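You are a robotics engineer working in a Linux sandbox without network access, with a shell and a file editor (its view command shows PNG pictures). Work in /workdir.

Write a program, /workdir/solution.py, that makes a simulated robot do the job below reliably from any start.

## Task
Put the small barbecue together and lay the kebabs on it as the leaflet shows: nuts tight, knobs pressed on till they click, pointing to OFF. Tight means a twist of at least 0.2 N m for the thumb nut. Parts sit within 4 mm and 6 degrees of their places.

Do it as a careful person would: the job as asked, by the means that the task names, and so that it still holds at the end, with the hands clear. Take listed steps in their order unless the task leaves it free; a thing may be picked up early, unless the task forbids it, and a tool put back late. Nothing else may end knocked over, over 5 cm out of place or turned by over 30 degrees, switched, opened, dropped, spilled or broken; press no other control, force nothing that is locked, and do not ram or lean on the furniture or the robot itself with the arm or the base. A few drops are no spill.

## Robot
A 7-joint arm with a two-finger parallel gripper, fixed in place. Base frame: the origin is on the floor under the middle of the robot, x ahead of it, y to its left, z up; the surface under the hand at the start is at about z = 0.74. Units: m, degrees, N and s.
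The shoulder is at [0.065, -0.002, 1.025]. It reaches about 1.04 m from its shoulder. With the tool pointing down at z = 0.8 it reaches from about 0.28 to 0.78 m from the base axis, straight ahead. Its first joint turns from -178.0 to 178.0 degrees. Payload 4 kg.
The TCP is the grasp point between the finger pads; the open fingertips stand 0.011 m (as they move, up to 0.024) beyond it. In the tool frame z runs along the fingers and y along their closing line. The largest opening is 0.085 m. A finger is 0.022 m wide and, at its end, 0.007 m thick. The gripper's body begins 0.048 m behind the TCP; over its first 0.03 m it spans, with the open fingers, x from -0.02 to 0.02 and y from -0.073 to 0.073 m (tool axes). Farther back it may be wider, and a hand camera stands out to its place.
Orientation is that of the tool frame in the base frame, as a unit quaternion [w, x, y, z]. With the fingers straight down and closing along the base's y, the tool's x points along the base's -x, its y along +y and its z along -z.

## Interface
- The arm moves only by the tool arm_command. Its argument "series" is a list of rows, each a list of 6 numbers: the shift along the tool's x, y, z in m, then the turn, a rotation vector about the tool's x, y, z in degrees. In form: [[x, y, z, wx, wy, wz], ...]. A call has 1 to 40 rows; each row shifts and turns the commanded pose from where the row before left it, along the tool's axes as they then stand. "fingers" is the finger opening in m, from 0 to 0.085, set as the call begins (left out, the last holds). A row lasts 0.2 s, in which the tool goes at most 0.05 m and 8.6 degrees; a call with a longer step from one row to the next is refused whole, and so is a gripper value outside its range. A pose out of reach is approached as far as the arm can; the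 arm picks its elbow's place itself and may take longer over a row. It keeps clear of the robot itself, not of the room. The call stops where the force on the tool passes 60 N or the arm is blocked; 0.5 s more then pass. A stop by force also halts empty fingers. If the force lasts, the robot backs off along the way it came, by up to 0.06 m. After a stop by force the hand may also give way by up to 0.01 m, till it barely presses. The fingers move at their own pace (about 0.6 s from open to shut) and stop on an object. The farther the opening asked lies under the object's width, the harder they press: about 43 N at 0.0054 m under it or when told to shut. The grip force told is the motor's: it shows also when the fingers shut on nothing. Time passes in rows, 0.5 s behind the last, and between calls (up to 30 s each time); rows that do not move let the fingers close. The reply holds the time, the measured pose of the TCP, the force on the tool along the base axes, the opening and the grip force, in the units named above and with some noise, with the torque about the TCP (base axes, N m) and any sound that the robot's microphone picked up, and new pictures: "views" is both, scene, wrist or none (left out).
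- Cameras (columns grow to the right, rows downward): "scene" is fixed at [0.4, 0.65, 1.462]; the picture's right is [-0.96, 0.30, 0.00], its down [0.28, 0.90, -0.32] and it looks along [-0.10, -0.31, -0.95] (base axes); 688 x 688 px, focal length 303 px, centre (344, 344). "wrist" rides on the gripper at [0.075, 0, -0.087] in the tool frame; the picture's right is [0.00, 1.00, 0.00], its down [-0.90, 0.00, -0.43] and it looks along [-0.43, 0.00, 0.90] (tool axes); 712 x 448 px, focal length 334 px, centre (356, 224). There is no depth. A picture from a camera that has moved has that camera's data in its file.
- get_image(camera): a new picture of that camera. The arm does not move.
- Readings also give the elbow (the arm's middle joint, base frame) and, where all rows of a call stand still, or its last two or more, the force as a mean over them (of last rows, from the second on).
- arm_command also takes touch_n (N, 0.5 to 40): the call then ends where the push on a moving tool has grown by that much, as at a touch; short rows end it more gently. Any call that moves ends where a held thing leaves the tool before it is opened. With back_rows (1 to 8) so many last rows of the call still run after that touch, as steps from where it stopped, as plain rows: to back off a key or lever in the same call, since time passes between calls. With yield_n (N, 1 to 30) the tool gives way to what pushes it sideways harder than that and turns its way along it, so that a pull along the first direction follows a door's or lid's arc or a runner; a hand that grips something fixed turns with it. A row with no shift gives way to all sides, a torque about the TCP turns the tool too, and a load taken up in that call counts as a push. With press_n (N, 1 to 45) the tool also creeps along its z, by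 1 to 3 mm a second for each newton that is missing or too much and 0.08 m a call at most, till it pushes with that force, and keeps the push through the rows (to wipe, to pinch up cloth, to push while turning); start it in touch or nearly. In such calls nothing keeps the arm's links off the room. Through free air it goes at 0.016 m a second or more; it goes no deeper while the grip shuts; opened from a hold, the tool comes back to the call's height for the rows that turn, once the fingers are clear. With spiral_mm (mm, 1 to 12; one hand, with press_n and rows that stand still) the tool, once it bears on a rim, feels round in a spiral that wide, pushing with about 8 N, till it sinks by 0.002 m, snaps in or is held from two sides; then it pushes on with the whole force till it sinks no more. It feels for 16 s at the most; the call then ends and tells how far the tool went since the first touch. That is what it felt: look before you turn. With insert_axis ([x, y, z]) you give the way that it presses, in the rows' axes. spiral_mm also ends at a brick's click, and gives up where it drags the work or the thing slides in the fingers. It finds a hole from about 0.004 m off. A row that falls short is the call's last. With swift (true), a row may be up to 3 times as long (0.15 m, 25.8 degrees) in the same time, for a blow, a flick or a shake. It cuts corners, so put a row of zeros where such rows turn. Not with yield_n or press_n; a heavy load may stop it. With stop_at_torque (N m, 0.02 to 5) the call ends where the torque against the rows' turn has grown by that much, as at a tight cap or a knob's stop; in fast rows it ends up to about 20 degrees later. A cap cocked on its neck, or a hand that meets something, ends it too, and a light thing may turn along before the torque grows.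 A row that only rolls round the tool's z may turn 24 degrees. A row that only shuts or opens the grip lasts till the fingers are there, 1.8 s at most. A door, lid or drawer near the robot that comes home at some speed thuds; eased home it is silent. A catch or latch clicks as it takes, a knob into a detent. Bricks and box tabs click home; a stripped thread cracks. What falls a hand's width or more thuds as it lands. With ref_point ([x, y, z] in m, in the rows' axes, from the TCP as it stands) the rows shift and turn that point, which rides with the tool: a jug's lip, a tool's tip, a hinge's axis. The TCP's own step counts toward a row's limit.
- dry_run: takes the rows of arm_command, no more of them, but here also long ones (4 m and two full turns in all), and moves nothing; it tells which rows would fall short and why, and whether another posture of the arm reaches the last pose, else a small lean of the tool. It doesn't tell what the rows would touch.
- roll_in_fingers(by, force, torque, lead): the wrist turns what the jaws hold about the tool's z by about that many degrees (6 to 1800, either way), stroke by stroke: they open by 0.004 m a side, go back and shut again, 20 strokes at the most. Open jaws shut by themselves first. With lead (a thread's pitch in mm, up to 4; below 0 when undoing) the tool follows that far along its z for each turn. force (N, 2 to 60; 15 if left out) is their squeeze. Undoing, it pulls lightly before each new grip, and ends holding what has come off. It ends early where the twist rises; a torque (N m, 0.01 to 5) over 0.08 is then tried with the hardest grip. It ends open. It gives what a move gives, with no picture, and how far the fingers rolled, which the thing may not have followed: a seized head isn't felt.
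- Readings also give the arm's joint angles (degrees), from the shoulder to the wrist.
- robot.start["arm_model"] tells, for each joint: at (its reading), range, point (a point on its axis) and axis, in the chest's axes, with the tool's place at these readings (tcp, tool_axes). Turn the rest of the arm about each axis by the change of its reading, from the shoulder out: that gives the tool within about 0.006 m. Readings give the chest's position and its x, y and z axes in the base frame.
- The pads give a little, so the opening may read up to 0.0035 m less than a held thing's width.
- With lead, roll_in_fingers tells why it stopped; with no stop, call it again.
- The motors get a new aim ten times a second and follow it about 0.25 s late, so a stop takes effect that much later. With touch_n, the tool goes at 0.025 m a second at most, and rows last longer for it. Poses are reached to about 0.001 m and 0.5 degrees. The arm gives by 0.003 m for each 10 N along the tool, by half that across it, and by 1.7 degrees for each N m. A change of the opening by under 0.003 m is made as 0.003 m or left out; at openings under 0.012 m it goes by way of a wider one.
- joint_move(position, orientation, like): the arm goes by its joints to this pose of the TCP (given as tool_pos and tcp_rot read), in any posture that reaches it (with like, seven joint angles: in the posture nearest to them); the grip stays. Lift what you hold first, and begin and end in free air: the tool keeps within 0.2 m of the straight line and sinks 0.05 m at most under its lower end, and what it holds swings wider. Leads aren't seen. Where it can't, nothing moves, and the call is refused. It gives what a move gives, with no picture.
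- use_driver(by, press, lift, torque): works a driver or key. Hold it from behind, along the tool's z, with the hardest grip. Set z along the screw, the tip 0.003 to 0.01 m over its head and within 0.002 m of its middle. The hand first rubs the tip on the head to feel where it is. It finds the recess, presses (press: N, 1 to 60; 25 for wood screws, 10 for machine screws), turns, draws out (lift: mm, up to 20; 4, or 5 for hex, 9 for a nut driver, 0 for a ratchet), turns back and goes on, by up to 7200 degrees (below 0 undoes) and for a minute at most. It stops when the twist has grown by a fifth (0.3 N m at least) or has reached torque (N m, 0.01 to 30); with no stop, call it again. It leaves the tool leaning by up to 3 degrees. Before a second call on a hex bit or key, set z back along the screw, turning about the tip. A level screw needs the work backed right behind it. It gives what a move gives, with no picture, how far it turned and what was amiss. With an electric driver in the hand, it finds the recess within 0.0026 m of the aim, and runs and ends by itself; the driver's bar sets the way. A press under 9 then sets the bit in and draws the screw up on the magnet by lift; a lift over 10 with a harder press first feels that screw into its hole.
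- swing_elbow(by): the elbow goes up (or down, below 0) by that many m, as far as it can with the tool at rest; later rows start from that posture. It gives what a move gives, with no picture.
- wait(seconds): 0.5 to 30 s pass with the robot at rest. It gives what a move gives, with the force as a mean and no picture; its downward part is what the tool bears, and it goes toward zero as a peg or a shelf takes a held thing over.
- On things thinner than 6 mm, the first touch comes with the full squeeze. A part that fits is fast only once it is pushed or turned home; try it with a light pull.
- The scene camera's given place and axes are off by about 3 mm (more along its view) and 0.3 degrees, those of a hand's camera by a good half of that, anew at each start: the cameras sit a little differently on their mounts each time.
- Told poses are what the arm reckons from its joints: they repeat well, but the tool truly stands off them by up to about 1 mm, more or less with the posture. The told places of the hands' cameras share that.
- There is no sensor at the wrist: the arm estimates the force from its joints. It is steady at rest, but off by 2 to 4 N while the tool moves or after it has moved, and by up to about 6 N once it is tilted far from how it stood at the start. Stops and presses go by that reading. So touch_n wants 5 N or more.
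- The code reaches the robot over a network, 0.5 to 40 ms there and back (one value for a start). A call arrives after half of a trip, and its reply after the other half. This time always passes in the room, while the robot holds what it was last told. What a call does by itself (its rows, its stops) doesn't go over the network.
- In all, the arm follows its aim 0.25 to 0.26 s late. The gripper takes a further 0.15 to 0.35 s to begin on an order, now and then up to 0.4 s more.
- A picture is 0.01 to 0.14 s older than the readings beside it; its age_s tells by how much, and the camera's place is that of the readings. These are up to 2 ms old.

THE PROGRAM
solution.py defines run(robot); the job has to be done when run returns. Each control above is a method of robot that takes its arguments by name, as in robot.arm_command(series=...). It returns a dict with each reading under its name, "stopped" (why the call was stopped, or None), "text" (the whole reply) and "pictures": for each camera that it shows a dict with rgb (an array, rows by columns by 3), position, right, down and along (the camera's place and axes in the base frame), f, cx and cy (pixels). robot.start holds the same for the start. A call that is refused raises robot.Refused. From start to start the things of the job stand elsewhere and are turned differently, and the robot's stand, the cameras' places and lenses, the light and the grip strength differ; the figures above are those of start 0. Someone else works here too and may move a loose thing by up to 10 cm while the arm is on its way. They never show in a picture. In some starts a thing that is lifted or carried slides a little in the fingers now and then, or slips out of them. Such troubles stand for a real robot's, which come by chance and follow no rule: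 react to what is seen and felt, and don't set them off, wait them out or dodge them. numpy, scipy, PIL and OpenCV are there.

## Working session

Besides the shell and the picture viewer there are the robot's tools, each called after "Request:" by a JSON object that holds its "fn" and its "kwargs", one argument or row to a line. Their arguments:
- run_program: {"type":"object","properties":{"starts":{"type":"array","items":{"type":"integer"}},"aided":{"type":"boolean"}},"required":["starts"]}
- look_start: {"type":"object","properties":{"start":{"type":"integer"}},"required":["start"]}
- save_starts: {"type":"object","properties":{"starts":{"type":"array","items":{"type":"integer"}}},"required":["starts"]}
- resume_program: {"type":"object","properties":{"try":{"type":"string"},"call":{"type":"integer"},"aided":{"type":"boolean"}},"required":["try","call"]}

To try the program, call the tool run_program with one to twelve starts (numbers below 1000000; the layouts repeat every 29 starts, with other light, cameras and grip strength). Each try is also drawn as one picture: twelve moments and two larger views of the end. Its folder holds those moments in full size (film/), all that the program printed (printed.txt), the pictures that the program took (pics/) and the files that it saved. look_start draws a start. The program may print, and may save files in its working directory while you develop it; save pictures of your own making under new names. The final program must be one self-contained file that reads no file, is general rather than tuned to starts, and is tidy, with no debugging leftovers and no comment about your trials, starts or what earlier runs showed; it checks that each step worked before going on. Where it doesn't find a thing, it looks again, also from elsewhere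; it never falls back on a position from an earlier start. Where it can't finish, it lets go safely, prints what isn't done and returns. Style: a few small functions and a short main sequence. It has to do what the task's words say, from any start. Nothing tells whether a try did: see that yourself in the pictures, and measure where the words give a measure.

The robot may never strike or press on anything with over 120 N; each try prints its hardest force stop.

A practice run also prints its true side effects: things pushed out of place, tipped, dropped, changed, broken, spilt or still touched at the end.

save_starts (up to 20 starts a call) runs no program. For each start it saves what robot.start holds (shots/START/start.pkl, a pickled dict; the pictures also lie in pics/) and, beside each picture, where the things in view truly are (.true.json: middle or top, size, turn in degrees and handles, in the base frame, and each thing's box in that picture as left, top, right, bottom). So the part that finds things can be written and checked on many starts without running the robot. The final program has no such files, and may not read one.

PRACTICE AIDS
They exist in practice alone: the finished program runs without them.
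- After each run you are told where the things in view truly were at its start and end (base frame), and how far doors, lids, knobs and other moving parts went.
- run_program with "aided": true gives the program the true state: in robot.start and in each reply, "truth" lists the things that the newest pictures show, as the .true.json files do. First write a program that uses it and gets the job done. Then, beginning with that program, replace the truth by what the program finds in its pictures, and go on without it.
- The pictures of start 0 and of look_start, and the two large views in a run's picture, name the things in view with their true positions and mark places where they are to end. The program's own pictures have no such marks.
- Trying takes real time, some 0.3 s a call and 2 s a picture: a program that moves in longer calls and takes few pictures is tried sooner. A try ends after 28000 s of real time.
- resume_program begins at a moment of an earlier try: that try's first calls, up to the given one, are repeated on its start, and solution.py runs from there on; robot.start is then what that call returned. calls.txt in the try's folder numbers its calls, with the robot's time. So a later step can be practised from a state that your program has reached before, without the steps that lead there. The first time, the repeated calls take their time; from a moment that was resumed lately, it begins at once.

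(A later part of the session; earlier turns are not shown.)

```bash
cd /workdir && cat src/g_job.py
```

```text
# ---------------------------------------------------------------- the job

@dataclass(eq=False)
class Step:
    shape: Shape
    where: str
    seat: np.ndarray                    # in the barbecue's frame
    hover: float                        # how far over the seat the part is lined up
    play: tuple = (0.004, 3)            # how high and how tilted it may stand when it is let go


TRAVEL = {NUT: 0.006, KNOB: 0.002}      # how far a part goes on once it rests on its seat
THREAD_PITCH_MM, NUT_TORQUE, KNOB_HEIGHT, KEBAB_GRIP = 1.0, 0.3, 0.0205, 17
STEPS = [
    *(Step(BURNER, where, frame(0, y, 0.026), 0.067, (0.013, 10)) for where, y in BAYS.items()),
    *(Step(COVER, where, frame(0, y, 0.0505), 0.043) for where, y in BAYS.items()),
    *(Step(RAIL, where, frame(x, 0, RIM, rz=90), 0.026) for where, x in RAILS.items()),
    *(Step(NUT, f"{row} {side}", frame(x, y, 0.095), 0.014, (0.004, 8))
      for (row, x), (side, y) in product(RAILS.items(), STUDS.items())),
    *(Step(KNOB, where, frame(STEM_X, y, 0.045), 0.016, (0.004, 8)) for where, y in BAYS.items()),
    Step(LAMB, "outer left", frame(-0.034, 0.075, 0.092), 0.02),
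    Step(LAMB, "inner left", frame(-0.034, 0.025, 0.092), 0.02),
    Step(CHICKEN, "inner right", frame(-0.034, -0.025, 0.092), 0.02),
    Step(CHICKEN, "outer right", frame(-0.034, -0.075, 0.092), 0.02),
]
SAFE_HEIGHT, CLOSE_LIFT, DETOUR = 1.07, 0.045, 30
SHORT_STROKE, CLEAR_HOLES, FAINT_HOLES = 120, 0.03, 0.005


class Fitter:
    """Finds the parts, takes them and fits them."""

    def __init__(self, robot):
        self.arm, self.world = Arm(robot), World()
        self.held = None                # the thing in the jaws, with its pose in the tool's frame
        self.anchor = None              # that pose when it was gripped or last slid

    # ---- getting about and looking round

    def travel(self, goal, floor=0.0):
        body = hand(self.arm.gap).hull
        if self.held:
            body = np.vstack([body, carry(self.held.pose, self.held.shape.hull)])
        outward, inward = route(self.arm.polar, to_polar(goal), body, self.world.things(), floor)
        if self.arm.follow(outward):
            self.arm.place_elbow(goal)
            if self.arm.follow(inward):
                return
        raise Setback(self.arm.reply["stopped"] or "the arm does not reach there")

    def look_from(self, pose):
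        self.travel(into_reach(pose), SAFE_HEIGHT)
        return self.arm.look()

    def lookouts(self, places):
        """Views from high over places (x, y, lean) in the barbecue's frame."""
        for x, y, lean in places:
            pose = self.world.barbecue @ frame(x, y, SAFE_HEIGHT - TABLE_Z, ry=-lean) @ FACE_DOWN
            with suppress(Setback):
                yield self.look_from(pose)

    def looks_at(self, pose, distance):
        """Views of a place from several sides."""
        point = pose[:3, 3]
        for turn, lean in ((0, 15), (70, 15), (-70, 15), (0, 40)):
            with suppress(Setback):
                self.travel(viewpoint(point, azimuth(point) + turn, lean, distance, self.arm.mount))
                yield self.arm.look()

    def find_barbecue(self):
        found, start = spot_barbecue(self.arm.overlook()), self.arm.polar[0]
        for turn in (0, 40, 80, -40, -80):
            if not found:
                view = self.look_from(from_polar(start + turn, 0.45, SAFE_HEIGHT, 0, -25, 0))
                found = spot_barbecue(view) or spot_barbecue(self.arm.overlook())
        if not found:
            raise Setback("no barbecue in sight")
        return found.pose

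    def get_bearings(self):
        """Finds the barbecue, the leaflet and the parts, and the camera's true place on the hand."""
        world, arm = self.world, self.arm
        arm.rise(max(0.0, SAFE_HEIGHT - arm.pose[2, 3]))
        arm.place_elbow(arm.pose)
        world.barbecue = self.find_barbecue()
        views = list(self.lookouts([(-0.12, 0.38, 5), (-0.12, 0.38, 35), (-0.12, -0.38, 35), (-0.12, -0.38, 5),
                                    (-0.12, 0, 5), (-0.05, 0, 32)]))
        leaflets = (spot_leaflet(view, world.barbecue) for view in reversed(views))
        leaflet = next(filter(None, leaflets), None) or spot_leaflet(arm.overlook(), world.barbecue)
        if not leaflet:
            raise Setback("no leaflet in sight")
        world.fixed = [Thing(BARBECUE, world.barbecue), leaflet]
        middle = carry(world.barbecue, (-0.03, 0, 0.06))
        for turn, distance in ((-100, 0.27), (0, 0.22), (100, 0.27)):
            with suppress(Setback):
                self.travel(viewpoint(middle, azimuth(middle) + turn, 12, distance, arm.mount))
                views.append(arm.look())
        arm.mount, world.barbecue = calibrate(views, world.barbecue, arm.mount)
        world.fixed[0].pose = world.barbecue
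        for view in views:
            view.camera = view.tool @ arm.mount
            world.update(view)
        world.surveys = views

    def track_down(self, part, point):
        """Looks around a point from several sides for a part that has gone missing there."""
        world, known, views = self.world, set(self.world.loose), []
        for offset in ((0, 0), (-0.1, 0), (0, 0.13), (0, -0.13)):
            target = carry(frame(*point[:2], TABLE_Z, rz=azimuth(point)), (*offset, 0))
            with suppress(Setback):
                self.travel(viewpoint(target, azimuth(point), 15, 0.33, self.arm.mount))
                views.append(self.arm.look())
                world.update(views[-1])
            if set(world.loose_of(part)) - known:
                return
        if len(views) > 2 and world.lacks(part):
            world.rummage(views, part, point)

    def searches(self, part):
        """Looks for a part where one went missing, all over the table, then in the barbecue; yields in between."""
        world = self.world
        world.upset.add(part)
        for thing in [thing for thing in world.missed if thing.shape.part is part][:-3:-1]:
            yield self.track_down(part, thing.pose[:3, 3])
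        for view in self.lookouts([(x, y, lean) for x, lean in ((-0.1, 25), (0.08, 25), (-0.2, 8))
                                   for y in (0, 0.25, 0.5, -0.25, -0.5)]):
            yield world.update(view)
        for y in BAYS.values():
            yield self.track_down(part, carry(world.barbecue, (-0.03, y, 0)))

    def find(self, step):
        """The part to take for a step, with its grasp: one that lies on other things, or else the easiest."""
        for _ in chain([None], self.searches(step.shape)):
            for _ in range(COUNTS[step.shape] + 2):
                choices = [(*self.best_grasp(thing, step), thing) for thing in self.world.loose_of(step.shape)]
                _, grasp, thing = min(choices, key=lambda choice: choice[0] - 2 * DETOUR * choice[2].raised,
                                      default=(np.inf, None, None))
                if not grasp:
                    break
                if not thing.doubtful:
                    return thing, grasp
                self.examine(thing)
        raise DeadEnd(f"no {step.shape.name} is found that the hand can take")

    def examine(self, thing):
        """Looks closely at a part that may have fallen, to tell which way up it lies."""
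        world, part = self.world, thing.shape.part
        size = part.corners[-1, 0]
        for view in self.looks_at(thing.pose, max(0.2, 1.9 * size)):
            world.loose.remove(thing)
            known = len(world.loose)
            world.discover(view, part)
            near = [other for other in world.loose[known:] if apart(other.pose, thing.pose) < 0.02 + size / 4]
            if near:
                near[0].doubtful = False
                if part is BURNER:
                    near[0].shape = self.roll_of(near[0].pose, view)
                return
            world.loose.append(thing)
        world.forget(thing)

    def roll_of(self, pose, from_above):
        """The shape of a burner that lies there, told by where its holes are."""
        if hole_pattern(from_above, pose) > CLEAR_HOLES:
            return BURNER
        to_right, overturned, to_left = ROLLED_BURNERS
        scores = {overturned: 0.8 * FAINT_HOLES, to_right: FAINT_HOLES, to_left: FAINT_HOLES}
        for shape, side in zip((to_right, to_left), SIDES):
            for view in self.looks_from_beside(pose, side):
                seen, quality = fit(view, BURNER.alone, pose, flat(0.001, 0.5))
                if quality > CERTAIN and share_shown(view, Thing(BURNER, seen), self.world.fixed) > 0.7:
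                    scores[shape] = hole_pattern(view, seen @ shape.rest)
                    break
        return max(scores, key=scores.get)

    def looks_from_beside(self, pose, side):
        """Views of a long part from one side, the closest first."""
        for distance in (0.13, 0.18, 0.23):
            beside = carry(pose, (0, side * distance, 0))
            turn = azimuth(beside) + wrap(heading(pose) - azimuth(beside), 180)
            with suppress(Setback):
                self.travel(viewpoint(beside, turn, 15, 1.25 * distance, self.arm.mount))
                yield self.arm.look()

    # ---- choosing how to hold

    def best_seat(self, step, grasp, but=None):
        """The effort of fitting a part held so, and the seat's pose that goes with it."""
        things, opening = self.world.things(but), HOLDS[step.shape].opening
        return min(((effort(self.world.barbecue @ seat @ grasp, step.hover, opening, things), seat)
                    for seat in likenesses(step.shape, step.seat)), key=lambda choice: choice[0])

    def best_grasp(self, thing, step):
        """The cheapest grasp; one that needs setting the part down again as it lies costs a DETOUR."""
        shape, things, best = thing.shape, self.world.things(but=thing), (np.inf, None)
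        tools = thing.pose @ np.array([grasp.approach for grasp in grasps(shape)])
        for grasp in compress(grasps(shape), promising(tools, HOLDS[shape].opening, things)):
            cost = grasp.cost
            if cost < best[0] and shape.then:
                cost += DETOUR * (tipped(shape, grasp.closed) is None)
            if cost < best[0]:
                cost += effort(thing.pose @ grasp.approach, CLOSE_LIFT, HOLDS[shape].opening, things)
            if cost < best[0] and not shape.then:
                cost += min(self.best_seat(step, grasp.closed, but=thing)[0], DETOUR)
            if cost < best[0]:
                best = cost, grasp
        return best

    # ---- taking and letting go

    def pick(self, step):
        """Takes a part for the step; a toppled one then counts as the shape that it is to be laid down in."""
        arm, world = self.arm, self.world
        thing, grasp = self.find(step)
        self.travel(into_reach(shifted(thing.pose @ grasp.approach, 0.14 * UP)))
        world.update(arm.look())
        thing, grasp = self.find(step)
        shape, hold, expected = thing.shape, HOLDS[thing.shape], thing.pose
        arm.jaws(hold.opening)
        self.travel(self.close_up(thing.pose @ grasp.approach))
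        world.update(arm.look(), wanted=thing)
        if thing not in world.loose or apart(thing.pose, expected) > 0.008:
            raise Setback("it is no longer where it was")
        arm.settle(thing.pose @ shifted(grasp.approach, 0.03 * hold.base[:3, 2]))
        world.forget(thing)
        if not arm.move(thing.pose @ grasp.approach, 0.005, touch_n=10):
            raise Setback("the fingers met something on their way down")
        self.grip(shape)
        if not self.holds(shape) or (arm.gap > hold.width + 0.006 and not shape.then):
            raise Setback("the jaws did not get it")
        self.take_as(shape, grasp.closed)
        arm.rise(0.02, 0.005)
        if not shape.then:
            self.held.doubtful = shape is BURNER and thing.raised
            self.inspect()
        elif tipped(shape, grasp.closed) is not None:
            self.take_as(shape.then, tipped(shape, grasp.closed))
            self.held.doubtful = not shape.then.then

    def close_up(self, tool):
        """The pose for a last look before a grip: back along the fingers if there is room, else straight up."""
        back = tool @ frame(z=-CLOSE_LIFT / -tool[2, 2])
        room = clearance(carry(back, hand(self.arm.gap).hull), self.world.things())
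        return back if room > 0.008 and in_reach(back) else shifted(tool, CLOSE_LIFT * UP)

    def take_as(self, shape, grasp):
        self.held = Thing(shape, inverse(grasp))
        self.anchor = self.held.pose

    def grip(self, shape):
        """Shuts the jaws; a kebab gets the lightest squeeze under which it does not sag."""
        if shape not in (LAMB, CHICKEN):
            return self.arm.jaws(0)
        opening = 0.0146
        while opening > 0.009:
            self.arm.jaws(HOLDS[shape].width + 0.006)
            self.arm.jaws(opening)
            if not 1 < self.arm.reply["grip_force"] < KEBAB_GRIP:
                return
            opening -= 0.0005 + 0.0001 * (KEBAB_GRIP - self.arm.reply["grip_force"])

    def holds(self, shape):
        return self.arm.reply["grip_force"] > 4 and self.arm.gap > HOLDS[shape].width - 0.003

    def inspect(self):
        """Takes a picture and measures how the held part sits in the jaws now."""
        held = self.held
        if not self.holds(held.shape):
            raise Setback("it slipped out of the jaws")
        view, grasp = self.arm.look(), inverse(self.anchor)
        pads = frame(*carry(grasp, (0, 0, fingertip(self.arm.gap) - 0.008)), rz=heading(grasp @ frame(rz=90)) - 90)
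        spin = 0 if held.shape.period == 1 else 10 if held.shape is KNOB else 0.2
        sag = 3 if held.shape in (LAMB, CHICKEN) else 0.7
        pose, quality, slid = refit(view, held.shape, view.tool @ self.anchor, (0.001, 0.0007, 0.0008, 0.7, sag, spin),
                                    (0.007, 0.002, 0.005, 4, 12, 2 * spin), self.world.fixed, pads)
        if quality < PLAUSIBLE:
            raise Setback("it is not seen in the jaws")
        held.pose = inverse(view.tool) @ pose
        if slid:
            self.anchor = held.pose
        return view

    def release(self, opening):
        """Opens the jaws and takes the hand up and away."""
        self.held = None
        self.arm.jaws(opening)
        self.arm.rise(0.08)
        self.arm.jaws(OPEN)

    def landings(self, shape, grasp, room):
        """Free poses on the table in which the hand can lay down a shape held so, each with its effort."""
        for pose in self.world.free_spots(shape, room):
            tool = shifted(pose @ grasp, 0.003 * UP)
            if slant(tool) < 20 or room < 0.02 or azimuth(wrist_offset(tool) + SHOULDER) < CLEAR_OF_MAST - 10:
                cost = effort(tool, CLOSE_LIFT, self.arm.gap + 0.008, self.world.things())
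                if cost < np.inf:
                    yield cost, pose

    def set_down(self, step):
        """Lays the held part on a free spot from which it is easy to take for what comes next."""
        arm, shape, grasp = self.arm, self.held.shape, inverse(self.held.pose)
        laid = lying(shape, grasp, arm.gap)
        for room, most in ((0.05, 20), (0.03, DETOUR), (0.015, np.inf)):
            cost, pose = min(((cost + 8 * apart(pose, arm.pose) + self.best_grasp(Thing(shape, pose), step)[0], pose)
                              for cost, pose in islice(self.landings(shape, laid @ grasp, room), 20)),
                             key=lambda choice: choice[0], default=(np.inf, None))
            if cost < most:
                return self.lay_down(pose, laid, arm.gap + 0.008)
        raise Setback("no free spot to set it down")

    def lay_down(self, pose, laid, opening):
        arm, held = self.arm, self.held
        self.travel(shifted(pose @ laid @ inverse(held.pose), 0.02 * UP))
        if not self.holds(held.shape):
            raise Setback("it slipped out of the jaws")
        self.lower(0.021)
        self.held = None
        arm.jaws(opening)
        arm.move(arm.pose @ frame(z=-0.04), 0.008)
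        self.release(opening)
        self.world.loose.append(replace(held, pose=pose))

    # ---- fitting

    def line_up(self, step, seat):
        """Brings the held part exactly over its seat; gives the seat's pose as seen from there."""
        arm, held = self.arm, self.held
        self.travel(into_reach(shifted(self.world.barbecue @ seat, (step.hover + 0.03) * UP) @ inverse(held.pose)))
        for _ in range(5):
            view = self.inspect()
            part = view.tool @ held.pose
            target = self.world.barbecue_in(view, [Thing(held.shape, part)]) @ seat
            hover = shifted(target, step.hover * UP)
            error = numbers(inverse(hover) @ part)
            if (abs(error) < (0.0006, 0.0006, 0.003, 1.5, 1.5, 1.5 if held.shape in (NUT, KNOB) else 0.25)).all():
                break
            if self.best_seat(step, inverse(held.pose))[0] == np.inf:
                raise Setback("it has slid too far in the jaws")
            arm.move(hover @ inverse(part) @ arm.aim)
        return target

    def lower(self, depth):
        self.arm.move(shifted(self.arm.aim, -(depth + 0.001) * UP), 0.004, touch_n=8)

    def height_over(self, target):
        return (self.arm.pose @ self.held.pose)[2, 3] - target[2, 3]

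    def insert(self, step, target):
        """Lowers the held part into its seat, and feels for the way in if it catches."""
        arm, held = self.arm, self.held
        self.lower(self.height_over(target))
        if self.height_over(target) > 0.004 and held.shape in (RAIL, NUT, KNOB):
            arm.press(8, spiral_mm=3)
        if held.shape not in (NUT, KNOB):
            with suppress(Setback):
                self.inspect()
        error = abs(numbers(inverse(target) @ arm.pose @ held.pose))
        if not self.holds(held.shape) or error[2] > step.play[0] or error[3:5].max() > step.play[1]:
            raise Setback("it does not go into its seat")

    def put_in(self, step, seat):
        """Seats the held part, aiming a little aside if it catches; gives the seat's pose."""
        for aside in (0, 0.0012, -0.0012):
            target = self.line_up(step, seat @ frame(aside))
            with suppress(Setback):
                self.insert(step, target)
                return target
            self.arm.rise(step.hover)
        raise Setback("it does not go into its seat")

    def click_on(self, target, clicks):
        """Lets go of the knob on its stem and presses on its top until it clicks."""
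        arm = self.arm
        top = arm.pose @ self.held.pose @ frame(z=KNOB_HEIGHT)
        arm.press(10)
        self.held = None
        arm.jaws(HOLDS[KNOB].opening)
        if arm.clicks == clicks:
            arm.rise(0.04)
            arm.jaws(0)
            pose = self.upright(top[:3, 3], heading(target) + 180, fingertip(0))
            self.travel(shifted(pose, 0.015 * UP))
            arm.settle(shifted(pose, 0.008 * UP))
            arm.move(shifted(pose, -0.004 * UP), 0.002, touch_n=8)
            for force in (18, 27, 36, 45):
                if arm.clicks == clicks:
                    arm.press(force, 8)
            if arm.clicks == clicks:
                arm.move(shifted(arm.pose, -0.0025 * UP), 0.0005)
        arm.rise(0.03)
        if arm.clicks == clicks:
            raise DeadEnd("the knob does not click")

    def upright(self, point, turn, depth):
        """The most upright tool pose in reach with the point that deep along the fingers."""
        poses = (frame(*point, rz=azimuth(point)) @ frame(ry=-lean) @ frame(rz=wrap(turn - azimuth(point), 180))
                 @ FACE_DOWN @ frame(z=-depth) for lean in range(0, 30, 2))
        pose = next(filter(in_reach, poses), None)
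        if pose is None:
            raise Setback("it is out of reach")
        return pose

    def screw_down(self, target):
        """Runs the nut down its stud until it is tight; a hand that has to lean takes short strokes."""
        arm = self.arm
        self.held = None
        pose = self.upright(carry(target, (0, 0, 0.01)), azimuth(target[:3, 3]), 0.018)
        leans = int(slant(pose) > 1)
        for stroke in range(30 if leans else 8):
            if leans or not stroke:
                sunk = min(stroke * SHORT_STROKE / 360 * THREAD_PITCH_MM / 1000, TRAVEL[NUT])
                start = shifted(pose, (0.002 * leans - sunk) * UP) @ frame(rz=-leans * SHORT_STROKE / 2)
                arm.jaws(HOLDS[NUT].opening + 0.004 * leans)
                arm.follow(between(arm.polar, to_polar(start), 0.01, 7))
                arm.settle(start)
            arm.call("roll_in_fingers", by=SHORT_STROKE if leans else 1800, force=15, torque=NUT_TORQUE,
                     lead=THREAD_PITCH_MM)
            arm.aim = arm.pose
            if "rose to the torque" in arm.reply["text"]:
                return
        raise DeadEnd("the nut does not get tight")

    def confirm(self, step, seat):
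        """Checks in a picture that the part sits in its seat."""
        spin = {NUT: 0, KNOB: 8}.get(step.shape, 1)
        for view in chain([self.arm.look()], self.looks_at(self.world.barbecue @ seat, 0.22)):
            target = self.world.barbecue_in(view) @ seat
            pose, quality, _ = refit(view, step.shape, target, (0.002, 0.002, 0.001, 1, 0.7, spin),
                                     (0.01, 0.005, 0.004, 4, 3, 2 * spin), self.world.fixed)
            error = abs(numbers(inverse(target) @ pose))
            if quality > CONVINCING and np.linalg.norm(error[:3]) < 0.003 and error[3:].max() < 4:
                self.world.fixed.append(Thing(step.shape, self.world.barbecue @ seat))
                return
            if quality > CONVINCING and step.shape not in TRAVEL:
                self.world.loose.append(Thing(step.shape, pose))
                raise Setback("it sits askew")
        raise Setback("it is not seen in its seat")

    def fetch(self, step):
        """Gets a part into the jaws so that it can be fitted, regripping as needed; gives its seat."""
        for _ in range(16):
            if not self.held:
                self.pick(step)
            if self.held.shape is step.shape and not self.held.doubtful:
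                cost, seat = self.best_seat(step, inverse(self.held.pose))
                if cost < np.inf:
                    return seat
            self.set_down(step)
        raise DeadEnd(f"no grip on the {step.shape.name} suits its seat")

    def attempt(self, step):
        seat = self.fetch(step)
        clicks = self.arm.clicks
        target = self.put_in(step, seat)
        if step.shape is KNOB:
            self.click_on(target, clicks)
        if step.shape is NUT:
            self.screw_down(target)
        self.release(HOLDS[step.shape].opening)
        self.confirm(step, shifted(seat, -TRAVEL.get(step.shape, 0) * UP))

    def recover(self, step):
        """Gets the hand free after a setback: a part still held is set down, a lost one is looked for."""
        arm, world, held = self.arm, self.world, self.held
        world.upset.add(step.shape)
        if held and self.holds(held.shape):
            held.doubtful = not held.shape.then
            with suppress(Setback):
                return self.set_down(step)
            if self.holds(held.shape):
                return
        last_place, seat = arm.pose @ (held.pose if held else frame()), world.barbecue @ step.seat
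        self.release(max(arm.gap, HOLDS[step.shape].opening))
        if held and np.linalg.norm((last_place - seat)[:2, 3]) < 0.005:
            world.loose.append(Thing(step.shape, seat))
        world.update(arm.look())
        if held and world.lacks(step.shape, for_sure=False):
            world.missed.append(Thing(step.shape, last_place))
            self.track_down(step.shape, last_place[:3, 3])

    def do(self, step):
        for _ in range(8):
            try:
                return self.attempt(step)
            except Setback as setback:
                print(f"{step.shape.name}, {step.where}: {setback}")
                self.recover(step)
        raise DeadEnd(f"the {step.where} {step.shape.name} could not be fitted")

    def review(self, step):
        """Checks that a part still sits in its seat, and fits it again if it doesn't."""
        world = self.world
        world.fixed.remove(min(world.fixed, key=lambda thing: apart(thing.pose, world.barbecue @ step.seat)))
        try:
            self.confirm(step, step.seat)
        except Setback:
            self.do(step)

    def withdraw(self, step):
        """Lays down what is still held, and takes the hand out of the way."""
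        with suppress(Setback):
            if self.held:
                self.set_down(step)
        with suppress(Setback):
            if self.held:
                self.lower(self.arm.pose[2, 3] - TABLE_Z)
                self.release(self.arm.gap + 0.01)
            self.arm.rise(max(0.0, SAFE_HEIGHT - self.arm.pose[2, 3]))


def run(robot):
    fitter, open_steps = Fitter(robot), list(STEPS)
    step = STEPS[0]
    try:
        fitter.get_bearings()
        for step in STEPS:
            fitter.do(step)
            open_steps.remove(step)
        for step in STEPS[-4:]:
            open_steps = [step]
            fitter.review(step)
    except (Setback, DeadEnd) as trouble:
        print(f"Stopped: {trouble}. Not done:", ", ".join(f"{s.where} {s.shape.name}" for s in open_steps))
    fitter.withdraw(step)
```

```bash
cd /workdir && cat src/f_world.py src/e_arm.py hook.py
```

```text
# ---------------------------------------------------------------- what lies where

CERTAIN, CONVINCING, PLAUSIBLE = 0.8, 0.72, 0.55


@cache
def table_places(step):
    places = grid(np.arange(-0.6, 1.1, step), np.arange(-1, 1, step), TABLE_Z)
    radius = np.linalg.norm(places[:, :2] - SHOULDER[:2], axis=1)
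    return places[(radius > 0.17) & (radius < 1.0) & (abs(azimuth(places.T)) < 150)]


def best_fit(view, shape, guesses, spread):
    """The guess that suits the picture best once it is fitted, if it convinces."""
    fits = [fit(view, shape, guess, spread, [Thing(shape, guess)] * (shape is BARBECUE)) for guess in guesses]
    pose, quality = max(fits, key=lambda result: result[1], default=(None, 0))
    return Thing(shape, pose) if quality > PLAUSIBLE else None


def amid_table(view, places, radius):
    """The places that have bare table somewhere at this distance around them."""
    return places[sum(view.colour_at(places + offset, TABLE) for offset in ring(radius, 0, 12)) > 1.5]


def spot_barbecue(view):
    places = amid_table(view, table_places(0.015), 0.2)
    return best_fit(view, BARBECUE, proposals(view, BARBECUE, places, np.arange(-120, 121, 5), 4), flat(0.008, 3))


def spot_leaflet(view, barbecue):
    places = carry(barbecue, grid(np.arange(0.12, 0.45, 0.008), np.arange(-0.3, 0.3, 0.008), 0))
    return best_fit(view, LEAFLET, proposals(view, LEAFLET, places, heading(barbecue) + np.arange(-45, 46, 3), 2),
                    flat(0.008, 3))


def calibrate(views, barbecue, mount):
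    """The hand camera's true mount and the barbecue's pose, from views of it from several sides."""
    def placed(view, change):
        return inverse(view.tool @ mount @ frame(*change[:6])) @ barbecue @ frame(*change[6:])

    hiders, change = [Thing(BARBECUE, barbecue)], np.zeros(12)
    spread = np.array([0.003, 0.003, 0.003, 0.4, 0.4, 0.4, 0.01, 0.01, 0.0005, 0, 0, 2])
    fits = [(view, *fit(view, BARBECUE, barbecue, (0.005, 0.005, 0.003, 0.2, 0.2, 1), hiders)) for view in views]
    poses = {view: pose for view, pose, quality in fits if quality > PLAUSIBLE}
    if len(poses) < 4:
        raise Setback("the barbecue is not seen from enough sides")
    for reach in (3, 2.5, 2):
        matches = {view: edge_matches(view, BARBECUE, pose, reach, hiders) for view, pose in poses.items()}
        change = solve(lambda c: np.concatenate([misfit(view, placed(view, c), matches[view]) for view in poses]),
                       spread, change, reach / 3)
        poses = {view: view.camera @ placed(view, change) for view in poses}
    return mount @ frame(*change[:6]), barbecue @ frame(*change[6:])


def uncertainty(shape):
    """How far a thing on the table may be from where it was roughly seen."""
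    return flat(0.004, 0 if shape.period == 1 else 15 if shape.part in (NUT, KNOB) else 2.5)


def fallen_fits(views, shape, near, things):
    """The poses, at any height and tilt around a point, in which a shape suits several views best."""
    half, own = shape.corners[-1] * (1, 1, 0.5), int(shape.spots[0, 3])
    places = grid(near[0] + span(0.12, 49), near[1] + span(0.12, 49), TABLE_Z + half[2] + np.arange(0, 0.11, 0.004))
    places = places[sum(view.colour_at(places, own) + view.colour_at(places, GREEN) for view in views) > len(views) / 2]
    if len(places):
        twins = [thing for thing in things if thing.shape.part is shape.part]
        places = places[(distances(places, things, 0.01) > 0.5 * half[2]) & (distances(places, twins, 0.02) > half[2])]
    if not len(places):
        return []
    chance, rate = np.random.default_rng(0), joint_rater(views, shape, frame(), ())
    tilt = 0 if shape.part in (NUT, KNOB) else 1
    spread = np.array([0.004, 0.004, 0.004, 8 * tilt, 5 * tilt, 20 - 16 * tilt])
    poses = frames(np.c_[chance.choice(places, 24000), np.zeros((24000, 2)), chance.uniform(0, 360, 24000)])
    for scale, slack, kept in ((np.repeat((0, 2), 3), 0.005, 200), (1, 0.003, 100), (0.6, 0.002, 100)):
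        poses = poses @ frames(chance.normal(size=(len(poses), 6)) * spread * scale)
        scores = np.concatenate([rate(some @ frame(z=-half[2]), slack).sum(axis=0) for some in np.split(poses, 12)])
        poses = np.repeat(poses[np.argsort(-scores)[:kept]], 30, axis=0)
    return [joint_fit(views, shape.alone, pose @ frame(z=-half[2]), spread, things, 400, frame(z=half[2]))
            for pose in poses[:1200:300]]


class World:
    """The barbecue, what is fixed on or by it, and the loose things as last seen."""

    def __init__(self):
        self.barbecue, self.fixed, self.loose, self.surveys = None, [], [], []
        self.missed = []                # things that are no longer where they were last known to be
        self.upset = set()              # the kinds of part of which one may have toppled

    def things(self, but=None):
        return [thing for thing in self.fixed + self.loose if thing is not but]

    def loose_of(self, part):
        return [thing for thing in self.loose if thing.shape.part is part]

    def barbecue_in(self, view, held=()):
        """The barbecue's pose as this picture has it, which takes out the arm's own small errors."""
        return fit(view, BARBECUE, self.barbecue, (0.0007, 0.0007, 0.0003, 0, 0, 0.1), [*self.fixed, *held])[0]

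    def lacks(self, part, for_sure=True):
        """Whether fewer parts of this kind are known, for sure or at all, than there must be."""
        return sum(thing.shape.part is part and not (thing.doubtful and for_sure)
                   for thing in self.things()) < COUNTS[part]

    def update(self, view, wanted=None):
        """Measures the loose things in view again, forgets those gone and looks for those lacking.

        A wanted thing is forgotten unless this very picture shows it.
        """
        for thing in [thing for thing in self.loose if thing.shape.edge_rows]:
            hiders = self.things(but=thing)
            shown = 1 if thing is wanted else share_shown(view, thing, hiders)
            distance = apart(view.camera, thing.pose)
            if shown > 0.4 and (distance < thing.seen_from + 0.08 or thing is wanted):
                spread = uncertainty(thing.shape)
                pose, quality, _ = refit(view, thing.shape, thing.pose, spread / 3, 1.5 * spread, hiders)
                if quality > PLAUSIBLE:
                    thing.pose, thing.seen_from = pose, distance
                elif shown > 0.6:
                    self.forget(thing)
        for part in filter(self.lacks, COUNTS):
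            self.discover(view, part)

    def forget(self, thing):
        self.loose.remove(thing)
        self.missed.append(thing)

    def discover(self, view, part):
        """Adds the parts of this kind that a picture shows on the table."""
        shapes = [part, *TOPPLED.get(part, ())] if part in self.upset else [part]
        sightings = [self.sighting(view, shape, guess) for shape in shapes for guess in self.guesses(view, shape)]
        for quality, thing in sorted(sightings, key=lambda sighting: -sighting[0]):
            if quality > CONVINCING and self.may_lie_there(view, thing):
                self.loose.append(thing)

    def guesses(self, view, shape):
        """Poses on the table at which a picture has the colours of a shape."""
        on_tray, own = shape in (LAMB, CHICKEN), shape.spots[shape.spots[:, 4] > 0][0]
        places = table_places(0.012 if shape is TRAY else 0.005) + 0.004 * on_tray * UP
        seen = carry(inverse(view.camera), places)
        places = places[view.look_up(seen)[2] & (np.linalg.norm(seen, axis=1) < 0.8)]
        if shape is not TRAY:
            places = places[sum(view.colour_at(places + way, int(own[3])) for way in ring(0.009, own[2])) > 1.5]
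        if not on_tray:
            places = amid_table(view, places, shape.hull[:, 1].max() + 0.02)
        others = [thing for thing in self.things() if not (on_tray and thing.shape is TRAY)]
        places = places[unhidden(view, places + 0.0015 * UP, self.fixed if shape is TRAY else others)]
        step = 360 if shape.period == 1 else 30 if shape.part in (NUT, KNOB) else 4
        return proposals(view, shape, places, np.arange(0, max(shape.period, step), step), 6)

    def sighting(self, view, shape, guess):
        """How well a guess suits a picture once it is fitted, and the thing so fitted."""
        step = 360 if shape in (LAMB, CHICKEN) else 45 if shape.part in (NUT, KNOB) else 180
        pose, quality = max((fit(view, shape, guess @ frame(rz=turn), uncertainty(shape), self.things())
                             for turn in range(0, shape.period, step)), key=lambda result: result[1])
        thing = Thing(shape, pose, apart(view.camera, pose), shape.part in self.upset)
        return quality + shape.favour * (quality > 0.65), thing

    def others(self, thing):
        return [other for other in self.things() if (other.shape is TRAY) == (thing.shape is TRAY)]

    def overlap(self, thing):
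        """The share of a thing's core that is inside others."""
        core = carry(thing.pose, 0.5 * thing.shape.hull + 0.004 * UP)
        return (distances(core, self.others(thing), 0.001) == 0).mean()

    def may_lie_there(self, view, thing):
        """Whether a thing just seen is mostly in view, on the table and not in another."""
        hull = thing.shape.hull
        around = carry(thing.pose, hull[hull[:, 2] == 0] * (1 + 0.015 / abs(hull).max(axis=0)))
        return (share_shown(view, thing, self.others(thing)) > 0.62 and not self.overlap(thing)
                and (thing.shape in (LAMB, CHICKEN) or view.colour_at(around, TABLE).mean() > 0.3))

    def rummage(self, views, part, near):
        """Adds a part that has fallen onto other things near a point, if the views agree on one."""
        found = [(quality + shape.favour / 2, Thing(shape, pose, 0.0)) for shape in (part, *TOPPLED.get(part, ()))
                 for pose, quality in fallen_fits(views, shape, near, self.things())]
        quality, thing = max((sighting for sighting in found if self.overlap(sighting[1]) < 0.25),
                             key=lambda sighting: sighting[0], default=(0, None))
        if quality > CERTAIN:
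            self.loose.append(thing)

    def on_table(self, points):
        """Whether the table was seen bare at each of the points, or on both sides of it."""
        def bare(offset):
            return np.any([view.colour_at(points + offset, TABLE) > 0.5 for view in self.surveys], axis=0)

        return np.any([bare(way) & bare(-way) for way in (ANY_SIDE, *ring(0.03, 0)[:4], *ring(0.06, 0)[:4])], axis=0)

    def free_spots(self, shape, room):
        """Poses, in no order, in which a shape would lie on the table with this much room around it."""
        cells = grid(span(1.2, 241), span(1.2, 241), TABLE_Z)
        margin = np.ones(2 * [3 + 2 * int(80 * room)])
        table = cv2.erode(np.uint8(self.on_table(cells)).reshape(241, 241), margin) > 0
        free = table & (distances(cells, self.things(), room) >= room).reshape(241, 241)
        places = cells[free.ravel() & (np.hypot(*(cells - SHOULDER).T[:2]) < 0.75)]
        outline = grid(*(span(half, 2 + int(half / 0.015)) for half in shape.corners[-1, :2]), 0)
        chance = np.random.default_rng(len(self.missed))
        for _ in range(12 if len(places) else 0):
            poses = frames(np.c_[chance.choice(places, 2000), np.zeros((2000, 2)), chance.uniform(0, 360, 2000)])
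            index = np.round(100 * carry(poses, outline) + 120).astype(int)
            yield from poses[free[index[..., 0], index[..., 1]].all(axis=1)]


# ---------------------------------------------------------------- the arm

REST = [0.0] * 6
ELBOW_SWING = np.array([1, 0, 1.6, 0, -0.7, 0, 0.6])    # how the joints share a swing of the elbow


class Arm:
    """Moves the tool to poses, works the jaws and takes pictures."""

    def __init__(self, robot):
        self.robot, self.reply, self.clicks = robot, robot.start, 0
        self.aim = self.pose
        self.told_mount = self.mount = inverse(self.pose) @ camera_pose(robot.start["pictures"]["wrist"])

    @property
    def pose(self):
        pose = frame(*self.reply["tool_pos"])
        pose[:3, :3] = Rotation.from_quat(np.roll(self.reply["tcp_rot"], -1)).as_matrix()
        return pose

    @property
    def gap(self):
        return self.reply["finger_gap"]

    @property
    def polar(self):
        values, last_joint = to_polar(self.aim), self.reply["joint angles"][6]
        values[5] = last_joint + wrap(values[5] - last_joint)
        return values

    def call(self, control, **arguments):
        try:
            self.reply = getattr(self.robot, control)(**arguments)
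        except self.robot.Refused as refusal:
            raise Setback(f"the robot refuses: {refusal}") from refusal
        self.clicks += "snap" in self.reply["text"]

    def follow(self, poses, **options):
        """Runs through the poses, a row for each; tells whether the arm got through them."""
        for first in range(0, len(poses), 39):
            stretch = [self.aim, *poses[first:first + 39]]
            rows = [numbers(inverse(a) @ b).tolist() for a, b in zip(stretch, stretch[1:])]
            self.call("arm_command", series=rows + [REST], **options)
            if self.reply["stopped"] or "out of reach" in self.reply["text"]:
                self.aim = self.pose
                return False
            self.aim = stretch[-1] @ frame(*numbers(inverse(stretch[-1]) @ self.pose) / 2)
        return True

    def place_elbow(self, goal):
        """Puts the elbow on top of the arm, or as far aside as keeps it off the mast at the goal."""
        here, there = (azimuth(wrist_offset(pose) + SHOULDER) for pose in (self.aim, goal))
        aside = min(0, CLEAR_OF_MAST - there)
        if abs(self.reply["joint angles"][0] - here - aside) > (10 if aside else 22):
            like = np.array([here, 30, 0, 80, 0, 70, to_polar(self.aim)[5]]) + aside * ELBOW_SWING
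            turn = np.roll(Rotation.from_matrix(self.aim[:3, :3]).as_quat(), 1)
            with suppress(Setback):
                self.call("joint_move", position=self.aim[:3, 3].tolist(), orientation=turn.tolist(),
                          like=like.tolist())

    def move(self, goal, step=0.015, **options):
        """Goes straight to a pose."""
        change = numbers(inverse(self.aim) @ goal)
        count = 1 + int(max(np.linalg.norm(change[:3]) / step, np.linalg.norm(change[3:]) / 4))
        return self.follow([self.aim @ frame(*change * k / count) for k in range(1, count + 1)], **options)

    def settle(self, goal):
        """Goes to a pose nearby as exactly as the arm can."""
        for _ in range(3):
            self.move(goal)
            if apart(self.pose, goal) < 0.0005 and abs(numbers(inverse(goal) @ self.pose)[3:]).max() < 0.3:
                return

    def rise(self, height, step=0.015):
        return self.move(into_reach(shifted(self.pose, height * UP)), step)

    def jaws(self, opening):
        self.call("arm_command", series=[REST] * 5, fingers=float(min(opening, OPEN)))

    def press(self, force, rows=5, **options):
        """Pushes straight down, then takes the pose reached as the aim."""
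        self.call("arm_command", series=[REST] * rows, press_n=force,
                  insert_axis=(-self.pose[2, :3]).tolist(), **options)
        self.aim = self.pose

    def look(self):
        picture = self.robot.get_image(camera="wrist")["pictures"]["wrist"]
        return View(picture, camera_pose(picture) @ inverse(self.told_mount), self.mount, self.gap)

    def overlook(self):
        return View(self.robot.get_image(camera="scene")["pictures"]["scene"])




# ======================= development hooks (not part of the final program)
import pickle as _pk, time as _tm, traceback as _tb
_LOG = open("log.txt", "w"); _TRUTH = {}; _T0 = _tm.time()
_state = {"n": 0, "f": None}
def _t(): return _state["f"].arm.reply["time"]
def _log(*a): print(f"{_t():7.1f}", *a, file=_LOG, flush=True)
def _mm(p): return (numbers(p) * [1e3, 1e3, 1e3, 1, 1, 1]).round(1).tolist()
_KEYS = ('time','tool_pos','tcp_rot','force','mean force','ft_torque','finger_gap','grip_force','joint angles','elbow','chest position','chest axes')
class _Robot:
    def __init__(s, r): s._r, s.start, s.Refused, s.calls = r, r.start, r.Refused, 0
    def __getattr__(s, name):
        def call(**kw):
            if _tm.time() - _T0 > _state.get("limit", 4500): raise TimeoutError
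            r = getattr(s._r, name)(**kw); s.calls += 1
            if name == "get_image" and r.get("truth"): _TRUTH[s.calls] = r["truth"]
            if name != "get_image":
                extra = [l for l in r["text"].split("\n") if l.split(":")[0] not in _KEYS and not l.startswith("joints allow")]
                o = {k: v for k, v in kw.items() if k not in ("series", "insert_axis")}
                print(f"{r['time']:7.1f}   #{s.calls} {name[:4]} {len(kw.get('series', ()))} {o} p{r['tool_pos']} F{r['force']} g{r['finger_gap']}/{r['grip_force']} j{r['joint angles']}", *extra, file=_LOG, flush=True)
            else: _state["n"] = s.calls
            return r
        return call
_fit, _FITS, _VIEWS = fit, [], {}
def fit(view, shape, pose, spread, hiders=(), count=200, pivot=frame()):
    p, q = _fit(view, shape, pose, spread, hiders, count, pivot)
    _FITS.append((getattr(view, "n", -1), shape.name, inverse(view.camera) @ p, q, np.array(spread), inverse(view.camera) @ pose))
    if _state.get("say"): _log("     fit", getattr(view, "n", -1), shape.name, _mm(inverse(pose) @ p), round(q, 2))
    return p, q
_init = View.__init__
def _vinit(s, picture, tool=None, mount=None, gap=None):
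    _init(s, picture, tool, mount, gap); s.n = picture.setdefault("n", _state["n"]); _VIEWS[s.n] = dict(tool=tool, mount=mount, gap=gap)
View.__init__ = _vinit
def _wrap(cls, name, after=None, say=False):
    f = getattr(cls, name)
    def g(s, *a, **k):
        _log(name, *[f"{x.where} {x.shape.name}" for x in a if isinstance(x, Step)]); old = _state.get("say"); _state["say"] = say
        try: r = f(s, *a, **k)
        except Setback as e: _log("SETBACK in", name, e); raise
        finally: _state["say"] = old
        if after: after(s, r, *a)
        return r
    setattr(cls, name, g)
def _dump(f):
    w = f.world
    _pk.dump(dict(mount=f.arm.mount, told=f.arm.told_mount, barbecue=w.barbecue, fixed=[(t.shape.name, t.pose) for t in w.fixed], loose=[(t.shape.name, t.pose) for t in w.loose], fits=_FITS, views=_VIEWS, first=_state.get("first"), truth=_TRUTH), open("state.pkl", "wb"))
def _bear(f, r):
    _state["first"] = [(t.shape.name, t.pose) for t in f.world.things()]
    _log("mount", _mm(inverse(f.arm.told_mount) @ f.arm.mount), "bbq", _mm(f.world.barbecue), [sum(t.shape is s for t in f.world.loose) for s in COUNTS]); _dump(f)
_wrap(Fitter, "get_bearings", _bear)
_wrap(Fitter, "find", lambda f, r, st: _log("  found", r[0].shape.name, _mm(r[0].pose), "grasp", _mm(r[1].approach @ FACE_DOWN), round(r[1].cost, 1)))
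for _n in ("pick", "set_down", "recover", "click_on", "screw_down", "track_down"): _wrap(Fitter, _n)
_wrap(Fitter, "examine", lambda f, r, t: _log("  loose", [(x.shape.name, _mm(x.pose)) for x in f.world.loose if x.shape.part is t.shape.part]), say=True)
_wrap(Fitter, "lay_down", lambda f, r, p, l, o: _log("  laid", f.world.loose[-1].shape.name, _mm(p), _mm(l)))
for _n in ("inspect", "line_up", "confirm"): _wrap(Fitter, _n, say=True)
_wrap(Fitter, "insert", lambda f, r, st, t: _log("  left", _mm(inverse(t) @ f.arm.pose @ f.held.pose)))
_wrap(Fitter, "do", lambda f, r, st: _dump(f))
_finit = Fitter.__init__
def _fi(s, robot): _finit(s, robot); _state["f"] = s
Fitter.__init__ = _fi
_run = run
def run(robot):
    t0 = _tm.time()
    try: _run(_Robot(robot))
    except Exception: print(_tb.format_exc()[-160:]); _log(_tb.format_exc())
    _dump(_state["f"]); print("sim", _t(), "real", round(_tm.time() - t0), "cpu", round(_tm.process_time()), "MB", __import__("resource").getrusage(0).ru_maxrss >> 10)
```

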